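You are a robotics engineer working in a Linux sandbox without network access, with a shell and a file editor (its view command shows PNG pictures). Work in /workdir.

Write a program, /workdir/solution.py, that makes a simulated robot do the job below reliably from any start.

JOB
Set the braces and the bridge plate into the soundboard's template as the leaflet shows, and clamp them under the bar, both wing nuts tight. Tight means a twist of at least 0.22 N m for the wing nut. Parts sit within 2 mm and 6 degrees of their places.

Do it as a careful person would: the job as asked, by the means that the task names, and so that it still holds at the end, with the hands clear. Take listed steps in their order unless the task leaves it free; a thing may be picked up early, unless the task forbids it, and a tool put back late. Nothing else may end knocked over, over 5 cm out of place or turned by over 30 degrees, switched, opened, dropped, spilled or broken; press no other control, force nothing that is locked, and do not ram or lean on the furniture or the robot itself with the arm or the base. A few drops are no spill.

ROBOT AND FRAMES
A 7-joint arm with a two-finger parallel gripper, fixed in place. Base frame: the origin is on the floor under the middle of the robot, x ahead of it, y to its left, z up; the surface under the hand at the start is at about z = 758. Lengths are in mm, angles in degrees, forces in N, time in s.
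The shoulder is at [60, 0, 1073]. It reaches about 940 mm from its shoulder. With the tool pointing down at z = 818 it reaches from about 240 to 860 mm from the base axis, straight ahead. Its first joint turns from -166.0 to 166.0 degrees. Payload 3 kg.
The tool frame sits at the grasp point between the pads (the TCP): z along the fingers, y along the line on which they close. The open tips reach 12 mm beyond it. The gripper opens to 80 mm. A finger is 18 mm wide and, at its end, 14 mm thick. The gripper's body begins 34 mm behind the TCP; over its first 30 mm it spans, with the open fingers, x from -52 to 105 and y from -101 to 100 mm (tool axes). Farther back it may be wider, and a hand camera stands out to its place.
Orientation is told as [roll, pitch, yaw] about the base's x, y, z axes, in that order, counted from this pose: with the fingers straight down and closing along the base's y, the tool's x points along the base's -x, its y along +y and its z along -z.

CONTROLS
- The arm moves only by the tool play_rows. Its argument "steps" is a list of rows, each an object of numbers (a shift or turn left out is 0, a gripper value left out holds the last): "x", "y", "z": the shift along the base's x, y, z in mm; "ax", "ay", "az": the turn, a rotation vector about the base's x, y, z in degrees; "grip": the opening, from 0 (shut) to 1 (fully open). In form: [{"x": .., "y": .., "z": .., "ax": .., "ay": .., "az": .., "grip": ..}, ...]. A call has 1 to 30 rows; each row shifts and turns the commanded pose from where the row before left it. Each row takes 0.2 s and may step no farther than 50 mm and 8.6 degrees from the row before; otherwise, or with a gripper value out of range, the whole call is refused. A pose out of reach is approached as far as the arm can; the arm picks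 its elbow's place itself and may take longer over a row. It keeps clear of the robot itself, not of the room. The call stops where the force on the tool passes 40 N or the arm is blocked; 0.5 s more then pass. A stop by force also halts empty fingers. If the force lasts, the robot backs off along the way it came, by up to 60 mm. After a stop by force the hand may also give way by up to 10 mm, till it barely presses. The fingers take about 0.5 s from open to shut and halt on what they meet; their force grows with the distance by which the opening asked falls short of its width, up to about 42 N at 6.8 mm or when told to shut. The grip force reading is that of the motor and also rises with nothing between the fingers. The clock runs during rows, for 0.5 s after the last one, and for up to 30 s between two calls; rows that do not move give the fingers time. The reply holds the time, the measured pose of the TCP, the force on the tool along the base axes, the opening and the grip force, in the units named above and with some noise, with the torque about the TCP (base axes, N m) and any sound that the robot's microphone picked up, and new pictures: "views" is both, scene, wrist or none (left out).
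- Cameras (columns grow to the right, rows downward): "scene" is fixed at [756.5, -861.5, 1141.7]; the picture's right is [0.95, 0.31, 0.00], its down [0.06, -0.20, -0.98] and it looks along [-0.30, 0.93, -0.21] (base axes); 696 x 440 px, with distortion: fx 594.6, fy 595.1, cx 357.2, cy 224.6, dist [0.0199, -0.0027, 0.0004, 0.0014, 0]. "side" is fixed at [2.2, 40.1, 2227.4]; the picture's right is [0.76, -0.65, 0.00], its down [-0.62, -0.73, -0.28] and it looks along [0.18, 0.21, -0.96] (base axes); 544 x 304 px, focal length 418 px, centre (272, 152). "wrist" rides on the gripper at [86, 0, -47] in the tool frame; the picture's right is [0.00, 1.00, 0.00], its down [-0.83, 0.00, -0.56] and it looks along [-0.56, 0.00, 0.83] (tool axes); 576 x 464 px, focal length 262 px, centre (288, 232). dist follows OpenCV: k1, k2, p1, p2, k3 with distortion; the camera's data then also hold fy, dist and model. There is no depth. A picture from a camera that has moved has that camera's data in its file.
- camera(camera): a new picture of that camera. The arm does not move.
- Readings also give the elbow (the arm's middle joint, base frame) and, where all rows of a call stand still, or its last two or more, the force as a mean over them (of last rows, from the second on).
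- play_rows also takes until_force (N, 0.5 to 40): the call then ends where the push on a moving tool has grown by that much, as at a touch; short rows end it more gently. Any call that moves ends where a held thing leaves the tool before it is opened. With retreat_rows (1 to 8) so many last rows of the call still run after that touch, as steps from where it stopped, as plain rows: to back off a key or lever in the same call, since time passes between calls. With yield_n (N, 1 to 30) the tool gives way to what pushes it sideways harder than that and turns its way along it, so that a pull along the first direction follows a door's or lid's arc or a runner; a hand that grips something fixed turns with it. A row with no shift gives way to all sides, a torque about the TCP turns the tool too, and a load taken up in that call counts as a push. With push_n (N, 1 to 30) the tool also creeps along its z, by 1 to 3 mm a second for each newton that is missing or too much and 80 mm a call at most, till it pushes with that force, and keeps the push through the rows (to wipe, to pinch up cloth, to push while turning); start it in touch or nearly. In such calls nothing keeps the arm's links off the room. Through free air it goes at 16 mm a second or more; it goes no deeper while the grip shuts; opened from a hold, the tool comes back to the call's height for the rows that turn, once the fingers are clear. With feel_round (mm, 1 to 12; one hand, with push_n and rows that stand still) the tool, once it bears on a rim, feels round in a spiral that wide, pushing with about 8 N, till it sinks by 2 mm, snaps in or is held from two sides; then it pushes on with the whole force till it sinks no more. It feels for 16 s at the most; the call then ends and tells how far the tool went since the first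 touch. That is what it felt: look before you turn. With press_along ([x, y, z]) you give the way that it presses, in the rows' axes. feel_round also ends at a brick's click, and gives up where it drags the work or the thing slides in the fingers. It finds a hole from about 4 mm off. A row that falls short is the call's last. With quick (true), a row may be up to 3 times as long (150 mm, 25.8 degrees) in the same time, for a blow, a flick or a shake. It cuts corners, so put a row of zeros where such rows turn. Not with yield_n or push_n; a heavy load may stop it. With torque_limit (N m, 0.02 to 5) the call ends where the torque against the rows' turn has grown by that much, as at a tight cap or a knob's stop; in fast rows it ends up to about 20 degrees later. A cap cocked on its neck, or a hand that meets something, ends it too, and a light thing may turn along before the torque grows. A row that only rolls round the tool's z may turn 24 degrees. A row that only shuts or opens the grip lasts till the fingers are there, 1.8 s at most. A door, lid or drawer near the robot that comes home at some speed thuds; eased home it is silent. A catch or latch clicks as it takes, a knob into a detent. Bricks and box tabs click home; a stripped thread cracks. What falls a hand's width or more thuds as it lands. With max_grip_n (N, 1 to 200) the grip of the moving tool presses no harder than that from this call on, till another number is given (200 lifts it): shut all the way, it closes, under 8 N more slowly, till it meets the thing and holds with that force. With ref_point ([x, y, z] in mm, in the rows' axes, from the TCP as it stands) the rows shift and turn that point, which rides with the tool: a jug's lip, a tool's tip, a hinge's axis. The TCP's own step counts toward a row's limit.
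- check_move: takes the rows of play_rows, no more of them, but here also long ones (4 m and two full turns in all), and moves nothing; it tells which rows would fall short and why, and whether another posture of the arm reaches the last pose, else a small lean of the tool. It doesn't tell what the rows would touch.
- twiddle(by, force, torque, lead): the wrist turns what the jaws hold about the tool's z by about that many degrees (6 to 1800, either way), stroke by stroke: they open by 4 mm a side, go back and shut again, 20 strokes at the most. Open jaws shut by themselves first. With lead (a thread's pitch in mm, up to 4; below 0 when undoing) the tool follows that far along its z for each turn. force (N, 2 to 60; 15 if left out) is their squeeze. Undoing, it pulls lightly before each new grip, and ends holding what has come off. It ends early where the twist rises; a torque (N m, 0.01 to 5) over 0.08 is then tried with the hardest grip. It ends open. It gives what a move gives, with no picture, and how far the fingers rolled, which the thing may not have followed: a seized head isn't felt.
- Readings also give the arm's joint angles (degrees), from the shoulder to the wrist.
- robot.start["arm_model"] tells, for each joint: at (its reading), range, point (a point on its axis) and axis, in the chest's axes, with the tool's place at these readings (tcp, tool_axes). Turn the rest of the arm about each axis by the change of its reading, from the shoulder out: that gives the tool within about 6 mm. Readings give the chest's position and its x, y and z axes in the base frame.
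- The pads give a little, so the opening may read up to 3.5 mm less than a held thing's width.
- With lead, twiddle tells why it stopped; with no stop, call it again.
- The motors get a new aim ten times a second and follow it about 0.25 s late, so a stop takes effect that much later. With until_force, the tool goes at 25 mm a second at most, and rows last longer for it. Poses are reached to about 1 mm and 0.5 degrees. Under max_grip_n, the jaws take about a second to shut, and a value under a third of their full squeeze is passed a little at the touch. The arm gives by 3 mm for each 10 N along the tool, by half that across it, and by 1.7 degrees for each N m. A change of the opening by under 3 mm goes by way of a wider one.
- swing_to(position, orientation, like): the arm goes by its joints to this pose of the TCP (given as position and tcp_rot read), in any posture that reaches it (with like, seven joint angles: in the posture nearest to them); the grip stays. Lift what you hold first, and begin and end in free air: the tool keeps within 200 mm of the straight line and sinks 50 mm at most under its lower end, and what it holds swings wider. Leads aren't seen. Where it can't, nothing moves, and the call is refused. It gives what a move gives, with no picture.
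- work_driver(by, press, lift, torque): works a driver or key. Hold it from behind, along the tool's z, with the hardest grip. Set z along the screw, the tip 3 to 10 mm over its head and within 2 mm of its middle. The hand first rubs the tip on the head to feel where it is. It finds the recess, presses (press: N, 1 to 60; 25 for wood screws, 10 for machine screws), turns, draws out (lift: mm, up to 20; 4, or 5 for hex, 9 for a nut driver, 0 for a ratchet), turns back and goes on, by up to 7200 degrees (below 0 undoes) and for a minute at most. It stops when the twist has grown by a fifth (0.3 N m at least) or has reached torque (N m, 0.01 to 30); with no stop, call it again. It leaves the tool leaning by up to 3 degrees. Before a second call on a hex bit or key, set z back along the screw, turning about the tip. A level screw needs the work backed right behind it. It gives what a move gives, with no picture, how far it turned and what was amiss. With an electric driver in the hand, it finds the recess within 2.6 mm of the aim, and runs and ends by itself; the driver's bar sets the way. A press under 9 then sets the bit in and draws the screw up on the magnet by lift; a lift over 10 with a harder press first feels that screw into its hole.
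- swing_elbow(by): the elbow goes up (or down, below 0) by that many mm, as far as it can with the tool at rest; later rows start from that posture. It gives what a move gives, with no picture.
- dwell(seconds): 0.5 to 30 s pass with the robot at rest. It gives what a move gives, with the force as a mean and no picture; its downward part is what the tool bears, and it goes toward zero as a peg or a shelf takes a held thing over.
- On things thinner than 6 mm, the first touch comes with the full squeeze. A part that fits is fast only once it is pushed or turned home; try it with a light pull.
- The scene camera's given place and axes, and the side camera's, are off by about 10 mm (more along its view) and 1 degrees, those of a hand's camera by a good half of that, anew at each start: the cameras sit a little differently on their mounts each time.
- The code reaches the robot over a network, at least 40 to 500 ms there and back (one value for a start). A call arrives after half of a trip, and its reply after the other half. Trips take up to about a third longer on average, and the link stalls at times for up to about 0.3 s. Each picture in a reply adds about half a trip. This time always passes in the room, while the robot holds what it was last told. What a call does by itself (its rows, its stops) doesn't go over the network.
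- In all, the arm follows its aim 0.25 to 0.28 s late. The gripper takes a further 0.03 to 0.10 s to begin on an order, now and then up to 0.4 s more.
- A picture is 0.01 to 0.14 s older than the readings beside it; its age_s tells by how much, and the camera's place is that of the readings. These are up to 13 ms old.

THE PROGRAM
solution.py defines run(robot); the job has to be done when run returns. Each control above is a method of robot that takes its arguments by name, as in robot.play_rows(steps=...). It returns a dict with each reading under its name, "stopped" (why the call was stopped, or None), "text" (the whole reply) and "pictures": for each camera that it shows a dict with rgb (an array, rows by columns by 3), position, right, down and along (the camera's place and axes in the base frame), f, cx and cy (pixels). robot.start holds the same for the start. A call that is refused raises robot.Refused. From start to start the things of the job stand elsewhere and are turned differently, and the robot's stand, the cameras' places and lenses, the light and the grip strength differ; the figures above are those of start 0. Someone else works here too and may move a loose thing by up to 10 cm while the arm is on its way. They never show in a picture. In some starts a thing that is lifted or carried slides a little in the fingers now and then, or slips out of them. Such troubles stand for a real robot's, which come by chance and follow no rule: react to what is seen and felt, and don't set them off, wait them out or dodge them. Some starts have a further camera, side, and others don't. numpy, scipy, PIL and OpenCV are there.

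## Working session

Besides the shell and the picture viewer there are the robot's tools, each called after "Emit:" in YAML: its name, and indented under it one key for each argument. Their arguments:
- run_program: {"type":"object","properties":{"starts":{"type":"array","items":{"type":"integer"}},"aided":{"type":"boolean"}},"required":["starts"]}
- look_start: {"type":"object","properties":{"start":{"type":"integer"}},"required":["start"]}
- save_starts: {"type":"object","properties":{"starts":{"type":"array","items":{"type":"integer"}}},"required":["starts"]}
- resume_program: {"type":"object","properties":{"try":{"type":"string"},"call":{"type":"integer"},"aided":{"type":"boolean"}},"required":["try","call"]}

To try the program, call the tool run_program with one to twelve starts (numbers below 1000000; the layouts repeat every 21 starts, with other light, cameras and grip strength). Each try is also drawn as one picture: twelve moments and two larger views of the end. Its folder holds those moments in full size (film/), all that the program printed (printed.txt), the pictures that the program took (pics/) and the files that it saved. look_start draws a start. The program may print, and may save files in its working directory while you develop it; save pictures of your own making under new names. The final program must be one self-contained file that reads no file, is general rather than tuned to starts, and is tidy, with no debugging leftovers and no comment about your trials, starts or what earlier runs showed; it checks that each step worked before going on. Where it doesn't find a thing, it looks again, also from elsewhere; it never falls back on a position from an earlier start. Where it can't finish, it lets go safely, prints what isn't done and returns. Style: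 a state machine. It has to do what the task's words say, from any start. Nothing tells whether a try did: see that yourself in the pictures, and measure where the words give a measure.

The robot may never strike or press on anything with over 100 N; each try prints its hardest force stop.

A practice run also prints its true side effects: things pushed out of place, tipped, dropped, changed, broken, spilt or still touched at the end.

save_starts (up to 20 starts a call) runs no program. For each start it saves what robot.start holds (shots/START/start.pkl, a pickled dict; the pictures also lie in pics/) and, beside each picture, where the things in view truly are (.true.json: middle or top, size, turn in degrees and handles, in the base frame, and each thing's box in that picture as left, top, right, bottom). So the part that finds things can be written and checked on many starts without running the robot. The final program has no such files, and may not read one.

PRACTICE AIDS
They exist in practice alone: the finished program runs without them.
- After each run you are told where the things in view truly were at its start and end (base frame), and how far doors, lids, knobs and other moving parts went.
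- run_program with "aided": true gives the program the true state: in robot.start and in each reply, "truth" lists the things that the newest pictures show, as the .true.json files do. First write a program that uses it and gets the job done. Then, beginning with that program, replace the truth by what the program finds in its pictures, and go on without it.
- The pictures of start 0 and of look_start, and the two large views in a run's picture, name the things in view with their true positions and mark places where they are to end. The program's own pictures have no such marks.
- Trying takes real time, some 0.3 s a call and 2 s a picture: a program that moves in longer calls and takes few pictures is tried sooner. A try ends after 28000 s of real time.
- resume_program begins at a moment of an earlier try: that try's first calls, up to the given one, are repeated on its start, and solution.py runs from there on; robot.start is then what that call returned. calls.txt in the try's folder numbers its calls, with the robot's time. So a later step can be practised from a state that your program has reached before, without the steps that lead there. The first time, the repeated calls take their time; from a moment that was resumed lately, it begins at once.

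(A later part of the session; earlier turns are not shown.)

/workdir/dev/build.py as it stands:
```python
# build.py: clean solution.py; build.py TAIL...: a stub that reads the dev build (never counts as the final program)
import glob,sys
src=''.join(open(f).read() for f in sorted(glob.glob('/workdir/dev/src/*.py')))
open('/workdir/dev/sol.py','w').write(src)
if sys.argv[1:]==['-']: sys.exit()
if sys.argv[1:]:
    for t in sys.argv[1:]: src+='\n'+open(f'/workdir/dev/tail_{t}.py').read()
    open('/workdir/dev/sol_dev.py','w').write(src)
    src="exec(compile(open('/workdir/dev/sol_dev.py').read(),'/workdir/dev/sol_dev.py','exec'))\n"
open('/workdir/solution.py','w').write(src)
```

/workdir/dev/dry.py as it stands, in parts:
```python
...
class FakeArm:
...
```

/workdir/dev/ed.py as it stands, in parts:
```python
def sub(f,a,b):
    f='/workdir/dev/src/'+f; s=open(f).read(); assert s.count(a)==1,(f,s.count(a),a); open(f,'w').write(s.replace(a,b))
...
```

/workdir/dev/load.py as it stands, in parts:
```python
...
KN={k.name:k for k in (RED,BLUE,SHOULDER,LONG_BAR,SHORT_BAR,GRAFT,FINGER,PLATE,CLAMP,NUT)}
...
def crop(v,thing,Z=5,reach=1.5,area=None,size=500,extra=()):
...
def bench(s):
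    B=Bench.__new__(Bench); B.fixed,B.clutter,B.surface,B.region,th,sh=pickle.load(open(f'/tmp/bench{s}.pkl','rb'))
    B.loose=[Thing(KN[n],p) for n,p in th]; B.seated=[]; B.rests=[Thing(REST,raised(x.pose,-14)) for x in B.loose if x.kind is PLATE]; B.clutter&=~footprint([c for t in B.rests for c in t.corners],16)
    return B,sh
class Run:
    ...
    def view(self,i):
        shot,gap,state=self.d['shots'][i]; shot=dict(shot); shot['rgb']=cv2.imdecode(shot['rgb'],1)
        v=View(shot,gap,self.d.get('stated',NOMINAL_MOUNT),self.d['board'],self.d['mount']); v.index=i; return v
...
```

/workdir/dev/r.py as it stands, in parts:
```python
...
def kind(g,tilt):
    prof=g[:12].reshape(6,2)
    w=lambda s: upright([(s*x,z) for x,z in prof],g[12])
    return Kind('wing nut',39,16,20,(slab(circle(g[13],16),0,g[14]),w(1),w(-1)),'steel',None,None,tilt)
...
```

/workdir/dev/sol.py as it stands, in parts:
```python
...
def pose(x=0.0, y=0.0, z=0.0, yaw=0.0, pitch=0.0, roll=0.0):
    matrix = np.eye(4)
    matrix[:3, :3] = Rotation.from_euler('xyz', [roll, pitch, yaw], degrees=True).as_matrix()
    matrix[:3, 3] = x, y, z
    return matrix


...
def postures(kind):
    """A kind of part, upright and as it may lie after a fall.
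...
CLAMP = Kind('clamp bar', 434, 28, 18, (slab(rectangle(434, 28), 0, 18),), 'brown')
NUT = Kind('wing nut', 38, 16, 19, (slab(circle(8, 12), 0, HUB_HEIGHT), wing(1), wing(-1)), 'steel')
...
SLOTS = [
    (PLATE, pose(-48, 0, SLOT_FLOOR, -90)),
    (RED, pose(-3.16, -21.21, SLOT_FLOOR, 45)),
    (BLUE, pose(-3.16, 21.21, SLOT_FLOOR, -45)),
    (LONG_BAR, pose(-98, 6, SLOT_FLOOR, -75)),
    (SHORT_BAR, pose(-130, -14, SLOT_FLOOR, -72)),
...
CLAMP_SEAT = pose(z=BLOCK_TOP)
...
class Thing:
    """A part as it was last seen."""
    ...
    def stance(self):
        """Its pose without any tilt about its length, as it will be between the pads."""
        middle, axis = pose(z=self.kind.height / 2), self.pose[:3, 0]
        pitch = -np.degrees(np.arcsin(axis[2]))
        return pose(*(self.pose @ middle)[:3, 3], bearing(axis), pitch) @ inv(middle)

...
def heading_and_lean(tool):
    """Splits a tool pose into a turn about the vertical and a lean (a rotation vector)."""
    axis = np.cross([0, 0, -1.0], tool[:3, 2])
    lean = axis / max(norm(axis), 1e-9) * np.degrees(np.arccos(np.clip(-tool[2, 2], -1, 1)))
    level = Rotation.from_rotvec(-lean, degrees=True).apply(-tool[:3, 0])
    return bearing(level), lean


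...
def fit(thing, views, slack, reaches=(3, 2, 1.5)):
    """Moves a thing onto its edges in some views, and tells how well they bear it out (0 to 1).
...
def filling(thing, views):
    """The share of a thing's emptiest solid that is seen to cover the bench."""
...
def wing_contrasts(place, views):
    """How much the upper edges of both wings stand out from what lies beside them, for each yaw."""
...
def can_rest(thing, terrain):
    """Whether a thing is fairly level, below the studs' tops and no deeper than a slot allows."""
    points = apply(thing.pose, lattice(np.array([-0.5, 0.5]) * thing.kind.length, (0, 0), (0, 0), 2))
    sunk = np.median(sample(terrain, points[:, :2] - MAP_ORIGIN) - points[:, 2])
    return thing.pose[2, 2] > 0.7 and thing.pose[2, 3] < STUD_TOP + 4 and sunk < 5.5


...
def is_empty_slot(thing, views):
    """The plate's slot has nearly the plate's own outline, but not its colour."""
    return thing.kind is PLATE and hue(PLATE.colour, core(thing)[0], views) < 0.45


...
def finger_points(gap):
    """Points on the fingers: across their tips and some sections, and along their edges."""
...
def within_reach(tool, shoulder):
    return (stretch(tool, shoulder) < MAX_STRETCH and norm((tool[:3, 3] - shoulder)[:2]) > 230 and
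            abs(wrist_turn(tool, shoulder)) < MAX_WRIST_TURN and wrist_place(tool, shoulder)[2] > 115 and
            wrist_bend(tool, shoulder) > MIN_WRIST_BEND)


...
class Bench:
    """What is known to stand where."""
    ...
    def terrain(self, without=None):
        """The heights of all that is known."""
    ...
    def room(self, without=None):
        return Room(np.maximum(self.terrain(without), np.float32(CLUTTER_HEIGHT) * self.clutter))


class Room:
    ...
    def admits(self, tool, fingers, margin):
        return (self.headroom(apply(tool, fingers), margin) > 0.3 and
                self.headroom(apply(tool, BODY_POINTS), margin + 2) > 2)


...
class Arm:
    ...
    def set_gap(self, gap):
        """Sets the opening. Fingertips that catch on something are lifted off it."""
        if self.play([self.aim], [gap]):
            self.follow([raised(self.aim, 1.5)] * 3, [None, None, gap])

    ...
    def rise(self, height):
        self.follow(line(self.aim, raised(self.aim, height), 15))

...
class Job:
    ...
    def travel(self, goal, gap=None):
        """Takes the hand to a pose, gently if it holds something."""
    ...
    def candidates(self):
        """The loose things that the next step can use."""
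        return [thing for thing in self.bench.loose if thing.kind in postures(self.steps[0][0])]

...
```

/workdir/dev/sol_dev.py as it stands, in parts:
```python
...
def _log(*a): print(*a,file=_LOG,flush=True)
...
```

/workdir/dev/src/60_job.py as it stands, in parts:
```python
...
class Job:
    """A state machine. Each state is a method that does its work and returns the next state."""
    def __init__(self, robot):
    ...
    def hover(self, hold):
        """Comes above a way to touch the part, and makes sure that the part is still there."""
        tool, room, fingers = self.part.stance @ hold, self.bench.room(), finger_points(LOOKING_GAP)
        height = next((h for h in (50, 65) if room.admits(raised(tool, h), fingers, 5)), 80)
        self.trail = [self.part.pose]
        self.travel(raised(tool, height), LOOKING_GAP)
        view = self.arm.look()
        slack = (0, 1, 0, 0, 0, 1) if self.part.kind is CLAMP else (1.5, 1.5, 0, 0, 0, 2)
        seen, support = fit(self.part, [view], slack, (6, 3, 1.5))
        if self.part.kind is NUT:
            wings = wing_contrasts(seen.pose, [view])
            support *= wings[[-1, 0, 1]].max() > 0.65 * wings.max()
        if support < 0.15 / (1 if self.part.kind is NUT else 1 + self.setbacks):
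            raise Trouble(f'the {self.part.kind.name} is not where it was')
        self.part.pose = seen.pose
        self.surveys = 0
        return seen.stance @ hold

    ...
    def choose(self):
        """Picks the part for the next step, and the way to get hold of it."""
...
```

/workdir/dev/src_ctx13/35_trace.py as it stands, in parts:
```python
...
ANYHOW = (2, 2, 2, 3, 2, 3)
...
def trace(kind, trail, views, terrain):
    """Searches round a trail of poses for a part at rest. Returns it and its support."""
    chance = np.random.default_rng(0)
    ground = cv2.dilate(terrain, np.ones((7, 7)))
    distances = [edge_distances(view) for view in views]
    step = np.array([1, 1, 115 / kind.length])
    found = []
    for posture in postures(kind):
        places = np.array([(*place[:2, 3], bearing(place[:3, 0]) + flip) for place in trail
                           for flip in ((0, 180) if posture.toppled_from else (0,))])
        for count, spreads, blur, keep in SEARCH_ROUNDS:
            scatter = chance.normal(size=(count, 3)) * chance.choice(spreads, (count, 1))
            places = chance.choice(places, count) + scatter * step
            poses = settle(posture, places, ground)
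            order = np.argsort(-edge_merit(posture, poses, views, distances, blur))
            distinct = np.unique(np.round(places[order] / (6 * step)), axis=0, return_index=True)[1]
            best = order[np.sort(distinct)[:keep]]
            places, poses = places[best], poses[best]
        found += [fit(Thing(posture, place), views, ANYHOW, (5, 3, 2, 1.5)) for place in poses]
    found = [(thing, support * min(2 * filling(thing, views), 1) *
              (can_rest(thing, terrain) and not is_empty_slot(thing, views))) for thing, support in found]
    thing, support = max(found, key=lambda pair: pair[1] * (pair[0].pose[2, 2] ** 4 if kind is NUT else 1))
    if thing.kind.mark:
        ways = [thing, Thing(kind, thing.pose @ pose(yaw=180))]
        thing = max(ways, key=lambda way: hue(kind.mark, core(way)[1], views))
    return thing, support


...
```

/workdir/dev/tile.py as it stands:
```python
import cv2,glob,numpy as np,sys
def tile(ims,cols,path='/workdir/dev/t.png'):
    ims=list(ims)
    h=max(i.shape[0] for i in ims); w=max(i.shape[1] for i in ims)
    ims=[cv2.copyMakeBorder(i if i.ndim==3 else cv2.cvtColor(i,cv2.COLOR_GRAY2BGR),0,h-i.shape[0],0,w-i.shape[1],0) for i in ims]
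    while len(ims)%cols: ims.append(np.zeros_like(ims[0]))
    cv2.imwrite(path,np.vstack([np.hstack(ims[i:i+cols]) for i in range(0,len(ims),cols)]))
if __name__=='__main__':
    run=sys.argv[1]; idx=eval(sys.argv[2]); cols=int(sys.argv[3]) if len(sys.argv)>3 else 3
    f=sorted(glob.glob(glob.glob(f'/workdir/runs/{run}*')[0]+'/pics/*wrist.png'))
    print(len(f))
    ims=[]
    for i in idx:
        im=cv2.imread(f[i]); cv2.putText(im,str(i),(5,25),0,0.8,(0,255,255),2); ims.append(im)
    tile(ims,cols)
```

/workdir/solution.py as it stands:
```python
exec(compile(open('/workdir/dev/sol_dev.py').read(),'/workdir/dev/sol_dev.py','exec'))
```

View /workdir/dev/t.png

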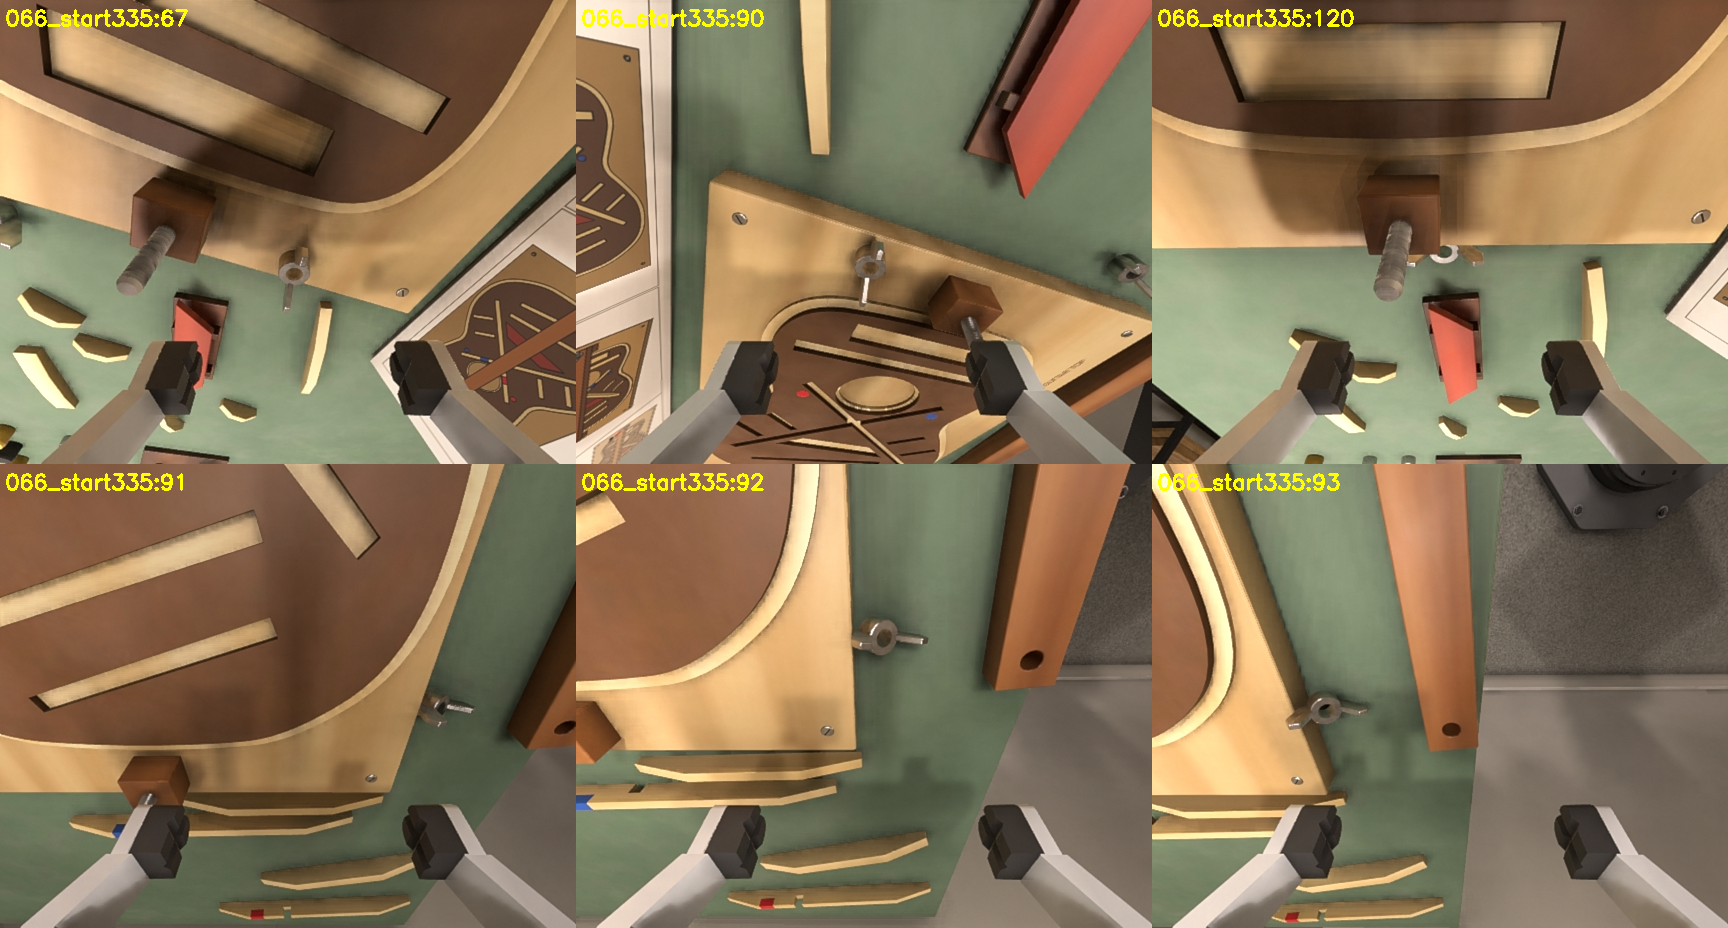

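```bash
cd /workdir; grep -h -B1 "TROUBLE the wing nut is not where" runs/*/log.txt | grep fit | cut -c1-120; grep -l "TROUBLE the wing nut is not where" runs/*/log.txt; grep -n "def wing(" -A8 dev/src/10_model.py; grep -n "^class Thing" -A42 dev/src/10_model.py; sed -n 160,195p dev/src/10_model.py; cat dev/load.py | head -60
```

```text
   fit take/hover wing nut [-0.02 -0.01  0.    0.    0.   -0.17] 0.25 pics [104]
   fit take/hover wing nut [-1.03 -0.14  0.    0.    0.   -0.45] 0.14 pics [62]
   fit slide_clear/hover wing nut [ 0.11 -0.42  0.    0.    0.   -4.43] 0.01 pics [130]
   fit take/hover wing nut [-4.23 -0.43  0.    0.    0.   -8.93] 0.01 pics [156]
   fit take/hover wing nut [ 0.  0.  0.  0.  0. -0.] 0.0 pics [13]
   fit slide_clear/hover wing nut [-0.26  0.04  0.    0.    0.   -2.96] 0.03 pics [72]
   fit take/hover wing nut [-0.05 -0.38  0.    0.    0.   11.63] 0.07 pics [149]
   fit take/hover wing nut [-3.85 -1.76  0.    0.    0.   -1.51] 0.02 pics [190]
   fit take/hover wing nut [ 1.19 -2.66  0.    0.    0.   -1.3 ] 0.05 pics [230]
   fit take/hover wing nut [-0.67  1.89  0.    0.    0.   -4.01] 0.11 pics [84]
   fit slide_clear/hover wing nut [-0.  0.  0.  0.  0. -0.] 0.0 pics [73]
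   fit take/hover wing nut [ 0. -0.  0.  0.  0. -0.] 0.0 pics [53]
   fit take/hover wing nut [0.95 0.04 0.   0.   0.   0.57] 0.61 pics [73]
   fit take/hover wing nut [ 0. -0.  0.  0.  0. -0.] 0.0 pics [82]
   fit take/hover wing nut [0. 0. 0. 0. 0. 0.] 0.0 pics [66]
   fit slide_clear/hover wing nut [-1.01  1.72  0.    0.    0.   -5.12] 0.04 pics [89]
   fit take/hover wing nut [-3.32  0.55  0.    0.    0.    1.11] 0.02 pics [101]
   fit take/hover wing nut [ 1.43 -3.53  0.    0.    0.    2.65] 0.02 pics [116]
   fit take/hover wing nut [-4.27  0.37  0.    0.    0.   -0.16] 0.01 pics [128]
   fit take/hover wing nut [ 0.  0.  0.  0.  0. -0.] 0.0 pics [62]
   fit take/hover wing nut [ 0.56 -0.1   0.   -0.    0.   -0.05] 0.67 pics [67]
   fit take/hover wing nut [ 0.29 -0.17  0.    0.    0.   -0.11] 0.77 pics [71]
   fit take/hover wing nut [ 0.71 -0.28  0.    0.    0.   -0.07] 0.77 pics [86]
   fit slide_clear/hover wing nut [ 0.14  0.1   0.   -0.   -0.    0.38] 0.17 pics [120]
runs/016_start12/log.txt
runs/023_start15/log.txt
runs/040_start38/log.txt
runs/042_start38/log.txt
runs/049_start214/log.txt
runs/053_start230/log.txt
runs/053_start236/log.txt
runs/055_start255/log.txt
runs/056_start252/log.txt
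runs/056_start257/log.txt
runs/062_start313/log.txt
runs/066_start335/log.txt
202:def wing(side):
203-    return upright([(side * x, z) for x, z in
204-                    [(7, 0.8), (11.8, 3.1), (18.9, 12.3), (18.5, 18.5), (14, 18.9), (7, 9.6)]], 2.8)
205-
206-
207-BRACE_END = 7.0
208-MARK_X, NOTCH_X, NOTCH_DEPTH = 66.0, 30.0, 8.0
209-HUB_HEIGHT = 9.5
210-RED = brace('red-marked cross brace', 230, 8, 16, 'red')
259:class Thing:
260-    """A part as it was last seen."""
261-    kind: Kind
262-    pose: np.ndarray
263-
264-    @property
265-    def corners(self):
266-        return [apply(self.pose, solid.corners) for solid in self.kind.solids]
267-
268-    @property
269-    def stance(self):
270-        """Its pose without any tilt about its length, as it will be between the pads."""
271-        middle, axis = pose(z=self.kind.height / 2), self.pose[:3, 0]
272-        pitch = -np.degrees(np.arcsin(axis[2]))
273-        return pose(*(self.pose @ middle)[:3, 3], bearing(axis), pitch) @ inv(middle)
274-
275-    @property
276-    def underside(self):
277-        x, y = self.kind.length / 2, self.kind.width / 2
278-        return apply(self.pose, lattice((-x, x), (-y, y), (0, 0), 4))
279-
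280-
281-# ---------------------------------------------------------------------------- the hand
282-
283-DOWN = np.diag([-1.0, 1.0, -1.0, 1.0])
284-NOMINAL_MOUNT = np.array([[0, -0.8267, -0.5626, 85.7], [1, 0, 0, 0],
285-                          [0, -0.5626, 0.8267, -47.3], [0, 0, 0, 1]])
286-FULL_GAP = 80.0
287-TIP = 12.2
288-PAD_HALF_WIDTH = 9.0
289-# Sections of a finger: z, its inner and its outer face from the pad, and half of its width.
290-FINGER_LEVELS = [(TIP, 0, 14, 9), (-7, 0, 15, 9), (-26, 4, 28, 11), (-45, 0, 28, 12)]
291-
292-
293-def hand_pose(x, y, z, heading, pitch=0.0, roll=0.0):
294-    """The tool pointing down, its camera looking toward the heading."""
295-    return pose(x, y, z, heading, pitch, roll) @ DOWN
296-
297-
298-def heading_and_lean(tool):
299-    """Splits a tool pose into a turn about the vertical and a lean (a rotation vector)."""
300-    axis = np.cross([0, 0, -1.0], tool[:3, 2])
301-    lean = axis / max(norm(axis), 1e-9) * np.degrees(np.arccos(np.clip(-tool[2, 2], -1, 1)))
def brace(name, length, width, height, mark=None):
    solids = [upright(brace_profile(length, height), width)]
    if mark:
        solids.append(slab(rectangle(16, width) + (MARK_X, 0), height - 6, height))
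    return Kind(name, length, width, height, tuple(solids), mark=mark)


def set_down(solids, turn):
    """A turn, raised so that the solids turned by it touch the floor."""
    return raised(turn, -min(apply(turn, solid.corners)[:, 2].min() for solid in solids))


def toppled_nut(tilt, roll):
    turn = set_down(NUT.solids, pose(roll=roll) @ pose(pitch=tilt) @ pose(z=-HUB_HEIGHT, yaw=90))
    solids = tuple(solid.moved(turn) for solid in NUT.solids)
    size = np.ptp(np.concatenate([solid.corners for solid in solids]), axis=0)
    return Kind(NUT.name, *np.round(size).astype(int).tolist(), solids, NUT.colour, None, NUT, tilt)


@cache
def postures(kind):
    """A kind of part, upright and as it may lie after a fall.

    A tall brace lies on its side (its foot toward -y) or on its back, a nut on both wings or on one.
    """
    if kind is NUT:
        return [kind, toppled_nut(123, 0), toppled_nut(90, 20), toppled_nut(90, -20)]
    if kind.colour != 'spruce' or kind.width > kind.height:
        return [kind]
    name, length, width, height = kind.name, kind.length, kind.width, kind.height
    on_side = slab(brace_profile(length, height) - (0, height / 2), 0, width)
    on_back = upright((0, height) - brace_profile(length, height), width)
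    return [kind, Kind(name, length, height, width, (on_side,), toppled_from=kind),
            Kind(name, length, width, height, (on_back,), toppled_from=kind)]


import sys,glob,pickle,json,numpy as np,cv2
sys.path.insert(0,'/workdir/dev')
from tile import tile
import sol
from sol import *
def load(s):
    d=pickle.load(open(glob.glob(f'/workdir/runs/00[89]_start{s}/survey.pkl')[0],'rb'))
    views=[View(sh,g,NOMINAL_MOUNT,d['board'],d['mount']) for sh,g,j in d['shots']]
    return d,views
def truth(s,board):
    out={}
    for f in glob.glob(f'/workdir/shots/{s}/pics/*.true.json'):
        for t in json.load(open(f))['things']:
            out[(t['name'],tuple(t['centre']))]=t
    res=[]
    for t in out.values():
        p=inv(board)@pose(*t['centre'],t['yaw'])
        res.append((t['name'],p[:3,3],bearing(p[:3,0]),t['size']))
    return res
def bgr(v): return v.rgb[...,::-1].copy()
KN={k.name:k for k in (RED,BLUE,SHOULDER,LONG_BAR,SHORT_BAR,GRAFT,FINGER,PLATE,CLAMP,NUT)}
KN.update({k.name+'~'*i:p for k in list(KN.values()) for i,p in enumerate(postures(k))})
def crop(v,thing,Z=5,reach=1.5,area=None,size=500,extra=()):
    px=np.clip(v.project(np.concatenate(thing.corners)),0,[576,464]); c=(px.min(0)+px.max(0))/2
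    Z=min(Z,size/(np.ptp(px,axis=0).max()+16))
    M=np.array([[Z,0,size/2-Z*c[0]],[0,Z,size/2-Z*c[1]]])
    im=cv2.warpAffine(bgr(v),M,(size,size),flags=cv2.INTER_CUBIC)
    pts,_,_,n,f,st=match_outline(thing,v,reach)
    P=lambda p:tuple(np.round((M@[*p,1])*16).astype(int).tolist())
    for p,q,s_,nn in zip(v.project(apply(thing.pose,pts)),f,st,n):
        ok=s_>4 and abs((p-q)@nn)<0.9
        cv2.circle(im,P(p),24,(255,255,0) if ok else (255,0,255),-1,cv2.LINE_AA,4)
        if s_>4: cv2.line(im,P(p),P(q),(0,0,255),1,cv2.LINE_AA,4)
    return im
def tthing(s,d,name,i=0):
    n,p,y,size=[t for t in truth(s,d['board']) if t[0]==name][i]
    k=KN[n]; return Thing(k,pose(*p[:2],14 if k is PLATE else 0,y+(90 if k is PLATE else 0)))
def bench(s):
    B=Bench.__new__(Bench); B.fixed,B.clutter,B.surface,B.region,th,sh=pickle.load(open(f'/tmp/bench{s}.pkl','rb'))
    B.loose=[Thing(KN[n],p) for n,p in th]; B.seated=[]; B.rests=[Thing(REST,raised(x.pose,-14)) for x in B.loose if x.kind is PLATE]; B.clutter&=~footprint([c for t in B.rests for c in t.corners],16)
    return B,sh
class Run:
    def __init__(self,name):
        self.dir=sorted(glob.glob(f'/workdir/runs/{name}*'),key=len)[0]; self.d=pickle.load(open(self.dir+'/log.pkl','rb')); self.fits=[f for f in self.d['fits'] if f[0]!='bench']; self.benches=[f for f in self.d['fits'] if f[0]=='bench']
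    def view(self,i):
        shot,gap,state=self.d['shots'][i]; shot=dict(shot); shot['rgb']=cv2.imdecode(shot['rgb'],1)
        v=View(shot,gap,self.d.get('stated',NOMINAL_MOUNT),self.d['board'],self.d['mount']); v.index=i; return v
    def fit_at(self,pic): return [f for f in self.fits if pic in f[5]][-1]
def wire(v,things,col=(0,255,255)):
    im=bgr(v)
    for t in things:
        for so,c in zip(t.kind.solids,t.corners):
            px=v.project(c)
            for a,b,_,_ in so.edges: cv2.line(im,tuple((np.clip(px[a],-9e3,9e3)*8).astype(int).tolist()),tuple((np.clip(px[b],-9e3,9e3)*8).astype(int).tolist()),col,1,cv2.LINE_AA,3)
    return im
```

```bash
cd /workdir; grep -B1 "TROUBLE the wing nut is not where" runs/*/log.txt | grep fit | grep -E " 0\.(25|14|61|11) " | cut -c1-140; cat > dev/nuthover.py <<'EOF'
# all hover fits on nuts in logged runs: support and wing ratio
from load import *
import os
rows=[];ims=[]
for d in sorted(glob.glob('/workdir/runs/0[4-9]*')):
    if not os.path.exists(d+'/log.pkl'): continue
    try: R=Run(os.path.basename(d))
    except Exception as e: continue
    for f in R.fits:
        if 'hover' in f[0] and f[1]=='wing nut':
            v=R.view(f[5][0]); w=wing_contrasts(f[3],[v]); r=w[[-1,0,1]].max()/w.max()
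            rows.append((f[4],r))
            if r<0.75 and f[4]>0.08:
                print(os.path.basename(d),f[5],round(f[4],2),round(r,2)); im=crop(v,Thing(NUT,f[3]),size=260); cv2.putText(im,f'{f[4]:.2f} {r:.2f}',(3,16),0,.6,(0,255,255),2); ims.append(im)
rows=np.array(rows); print(len(rows),np.percentile(rows[rows[:,0]>.15],[2,5,10,50],axis=0)); tile(ims,5)
EOF
cd dev; python3 nuthover.py
```

```text
runs/016_start12/log.txt-   fit take/hover wing nut [-0.02 -0.01  0.    0.    0.   -0.17] 0.25 pics [104]
runs/023_start15/log.txt-   fit take/hover wing nut [-1.03 -0.14  0.    0.    0.   -0.45] 0.14 pics [62]
runs/040_start38/log.txt-   fit slide_clear/hover wing nut [ 0.11 -0.42  0.    0.    0.   -4.43] 0.01 pics [130]
runs/049_start214/log.txt-   fit take/hover wing nut [-0.67  1.89  0.    0.    0.   -4.01] 0.11 pics [84]
runs/055_start255/log.txt-   fit take/hover wing nut [0.95 0.04 0.   0.   0.   0.57] 0.61 pics [73]
runs/066_start335/log.txt-   fit slide_clear/hover wing nut [ 0.14  0.1   0.   -0.   -0.    0.38] 0.17 pics [120]
049_start214 [65] 0.36 0.18
055_start255 [73] 0.61 0.55
055_start255 [77] 0.62 0.73
066_start335 [67] 0.67 0.47
066_start335 [71] 0.77 0.46
066_start335 [86] 0.77 0.48
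066_start335 [120] 0.17 0.58
229 [[0.36895638 0.56402934]
 [0.44424183 0.81709695]
 [0.51390727 0.98231374]
 [0.74589432 1.        ]]
```

View /workdir/dev/t.png

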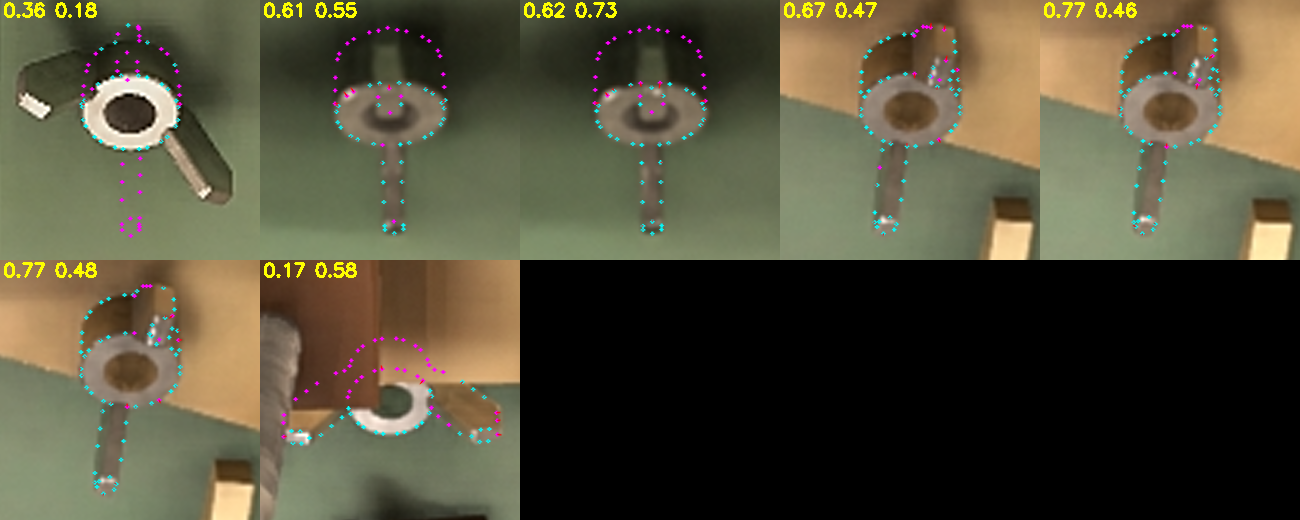

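```bash
cd /workdir; python3 - <<'EOF'
import sys; sys.path.insert(0,'dev')
from ed import *
sub('60_job.py',"wings[[-1, 0, 1]].max() > 0.65 * wings.max()","wings[[-1, 0, 1]].max() > 0.65 / (1 + self.setbacks) * wings.max()")
sub('35_trace.py',"found += [fit(Thing(posture, place), views, ANYHOW, (5, 3, 2, 1.5)) for place in poses]","found += [fit(Thing(posture, place), views, ANYHOW, (5, 3, 2, 1.5)) for place in (*poses, trail[-1])]")
EOF
python3 dev/build.py -; cd dev; cat > lean.py <<'EOF'
from dry import *
from load import Run
R=Run('066_start335'); D=LAY[335%21]
def mk():
    B=Bench.__new__(Bench); B.fixed,B.surface,B.region,B.clutter=D['fixed'],D['surface'],D['region'],D['clutter'].copy()
    B.seated=[Thing(k,s) for k,s in [*SLOTS,(CLAMP,CLAMP_SEAT)]]; B.rests=[]; B.loose=[]; return B
for pic in (91,105,132):
    f=[f for f in R.fits if f[0]=='trace' and f[5][0]==pic][0]; views=[R.view(i) for i in f[5]]; B=mk()
    t,s=trace(NUT,f[6],views,B.terrain()); print(pic,t.pose[:3,3].round(1),Rotation.from_matrix(t.pose[:3,:3]).as_euler('xyz',degrees=True).round(),t.kind.tilt,round(s,2))
    if s<.3: continue
    B.loose=[t]
    job=Job.__new__(Job); sol.Arm=lambda r:FakeArm(D['shoulder']); job.__init__(None); job.bench=B; job.steps=[job.steps[-2]]
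    for m in (0,2):
        job.misses=m; job.setbacks=m
        try: nxt=job.choose()
        except Trouble as e: print(e); continue
        if nxt==job.slide_clear: sl=job.slide[0]; print('rake' if sl.play else 'pinch' if sl.pinch else 'press',sl.gap,sl.hold[:3,3].round(),heading_and_lean(t.stance@sl.hold),job.slide[1][:3,3])
        else: g=job.grasp; print('take',g.cost,g.hold[:3,3],heading_and_lean(t.stance@g.hold),g.aside)
EOF
python3 lean.py
```

```text
91 [-163.3 -154.4   -0.3] [   1.    1. -160.] 123 0.09
105 [-160.9 -150.8    4.4] [ 12. -34.  78.] 0.0 0.39
take 12.0 [ 3.26288693  0.81352908 16.20812889] (91.25297557356299, array([16.96640706, -7.45637473,  0.        ])) False
take 12.0 [ 3.26288693  0.81352908 16.20812889] (91.25297557356299, array([16.96640706, -7.45637473,  0.        ])) False
132 [-160.8 -150.7    4.4] [ 12. -34.  78.] 0.0 0.41
take 12.0 [ 3.26288693  0.81352908 16.20812889] (90.9780891075494, array([17.21871432, -7.59725455,  0.        ])) False
take 12.0 [ 3.26288693  0.81352908 16.20812889] (90.9780891075494, array([17.21871432, -7.59725455,  0.        ])) False
```

```bash
cd /workdir/dev; cat > trlast.py <<'EOF'
# would the trail's last pose, as a further first guess, change a logged trace?
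from dry import *
from load import Run,KN
import os,glob
n=0
for d in sorted(glob.glob('/workdir/runs/0[5-6]*')):
    if not os.path.exists(d+'/log.pkl'): continue
    name=os.path.basename(d)
    try: R=Run(name)
    except Exception as e: continue
    D=LAY[int(name.split('start')[1].split('_')[0])%21]
    for f in R.fits:
        if f[0]!='trace' or len(f)<8 or R.d['shots'][f[5][0]][2]!='search': continue
        B=Bench.__new__(Bench); B.fixed=D['fixed']; B.rests=[]; B.loose=[]; B.seated=[Thing(KN[k],p) for k,p in f[7]]; terrain=B.terrain()
        views=[R.view(i) for i in f[5]]; kind=KN[f[1].rstrip('~')]; n+=1
        found=[fit(Thing(p,f[6][-1]),views,ANYHOW,(5,3,2,1.5)) for p in postures(kind)]
        found=[(t,s*min(2*filling(t,views),1)*(can_rest(t,terrain) and not is_empty_slot(t,views))) for t,s in found]
        w=lambda P:P[2,2]**4 if kind is NUT else 1
        t,s=max(found,key=lambda p:p[1]*w(p[0].pose))
        if s*w(t.pose)>f[4]*w(f[3]):
            dd=norm((t.pose-f[3])[:3,3])
            if dd>1 or t.kind is not KN[f[1]]: print(name,f[5],f[1],round(f[4],2),'->',postures(kind).index(t.kind),round(s,2),'moved',round(dd,1),t.pose[:3,3].round(),flush=True)
print(n)
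EOF
timeout 550 python3 trlast.py
```

```text
053_start230 [27, 28, 29] blue-marked cross brace 0.26 -> 0 0.9 moved 11.1 [-4. 20. 24.]
061_start296 [142, 143, 144] wing nut 0.05 -> 0 0.06 moved 14.2 [-206.   -3.   64.]
066_start335 [105, 106, 107] wing nut 0.07 -> 0 0.39 moved 11.5 [-161. -151.    4.]
066_start335 [132, 133, 134] wing nut~~ 0.07 -> 0 0.41 moved 7.1 [-161. -151.    4.]
267
```

```bash
cd /workdir; cat > dev/tail_x21.py <<'EOF'
# whole job, but each nut is first let fall near the board's edge three times
_init=Job.__init__
def __init__(self,robot):
    _init(self,robot); self.n={1:0,2:0}; self.rng=np.random.default_rng(); self.last=None
Job.__init__=__init__
_carry=Job.carry
def carry(self):
    if self.part.kind is not NUT or self.grasp.aside: return _carry(self)
    arm=self.arm; room=self.bench.room(); i=len(self.steps); self.n[i]+=1; _log('RESULT',i,self.n[i],'setbacks',self.setbacks,'rounds',self.rounds)
    if self.n[i]>3: self.last=None; return _carry(self)
    rng=self.rng; self.rounds=self.setbacks=0
    for k in range(500):
        w=rng.choice([0,0,1,-1]); d=rng.uniform(-12,25)
        p=(rng.uniform(-200,200),-142-d) if w==0 else (w*(225+d),rng.uniform(-120,60))
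        tool=pose(*p,rng.uniform(22,45 if w==0 else 80),rng.uniform(0,360),rng.normal()*15,rng.normal()*12)@self.hold
        if within_reach(tool,arm.shoulder) and room.admits(tool,np.r_[finger_points(50),Thing(NUT,inv(self.hold)).underside],3) and all(norm(t.pose[:2,3]-p)>70 for t in self.bench.loose): break
    self.travel(tool); self.trail=[pose(*p)]
    arm.set_gap(50); self.hold=None; arm.rise(40); _log('LAID',np.round(p))
    return self.search
Job.carry=carry
_add=Bench.add
def add(self,thing): _J['job'].last=thing if thing.kind.colour=='steel' else None; _add(self,thing)
Bench.add=add
_choose=Job.choose
def choose(self):
    if self.last is not None and self.steps and self.candidates():
        pick=[min(self.candidates(),key=lambda t:norm((t.pose-self.last.pose)[:2,3]))]
        self.candidates=lambda:pick
        try: return _choose(self)
        finally: del self.candidates
    return _choose(self)
choose.__name__='choose'
Job.choose=choose
EOF
cat > dev/x21.sh <<'EOF'
for r in /workdir/runs/$1*; do echo == $r; sed -n '/^RESULT/,$p' $r/log.txt | awk '/^[a-z]/{st=$1} !(st=="survey" && $1=="trace")' | grep -E "RESULT|LAID|TROUBLE|trace|EXC|^slide|^survey|^put_aside" | sed -E 's/wing nut//; s/from .* -> /-> /; s/array//g; s/np.float64//g; s/pics.*//; s/\.[0-9]+( |\])/\1/g; s/ +/ /g; s/ t [0-9]+ pic//' | tr '\n' '|' | sed 's/|LAID/\nLAID/g' | cut -c1-${2:-420}; echo; done
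EOF
chmod +x dev/x21.sh; python3 dev/build.py log x21
```

```text
(no output)
```

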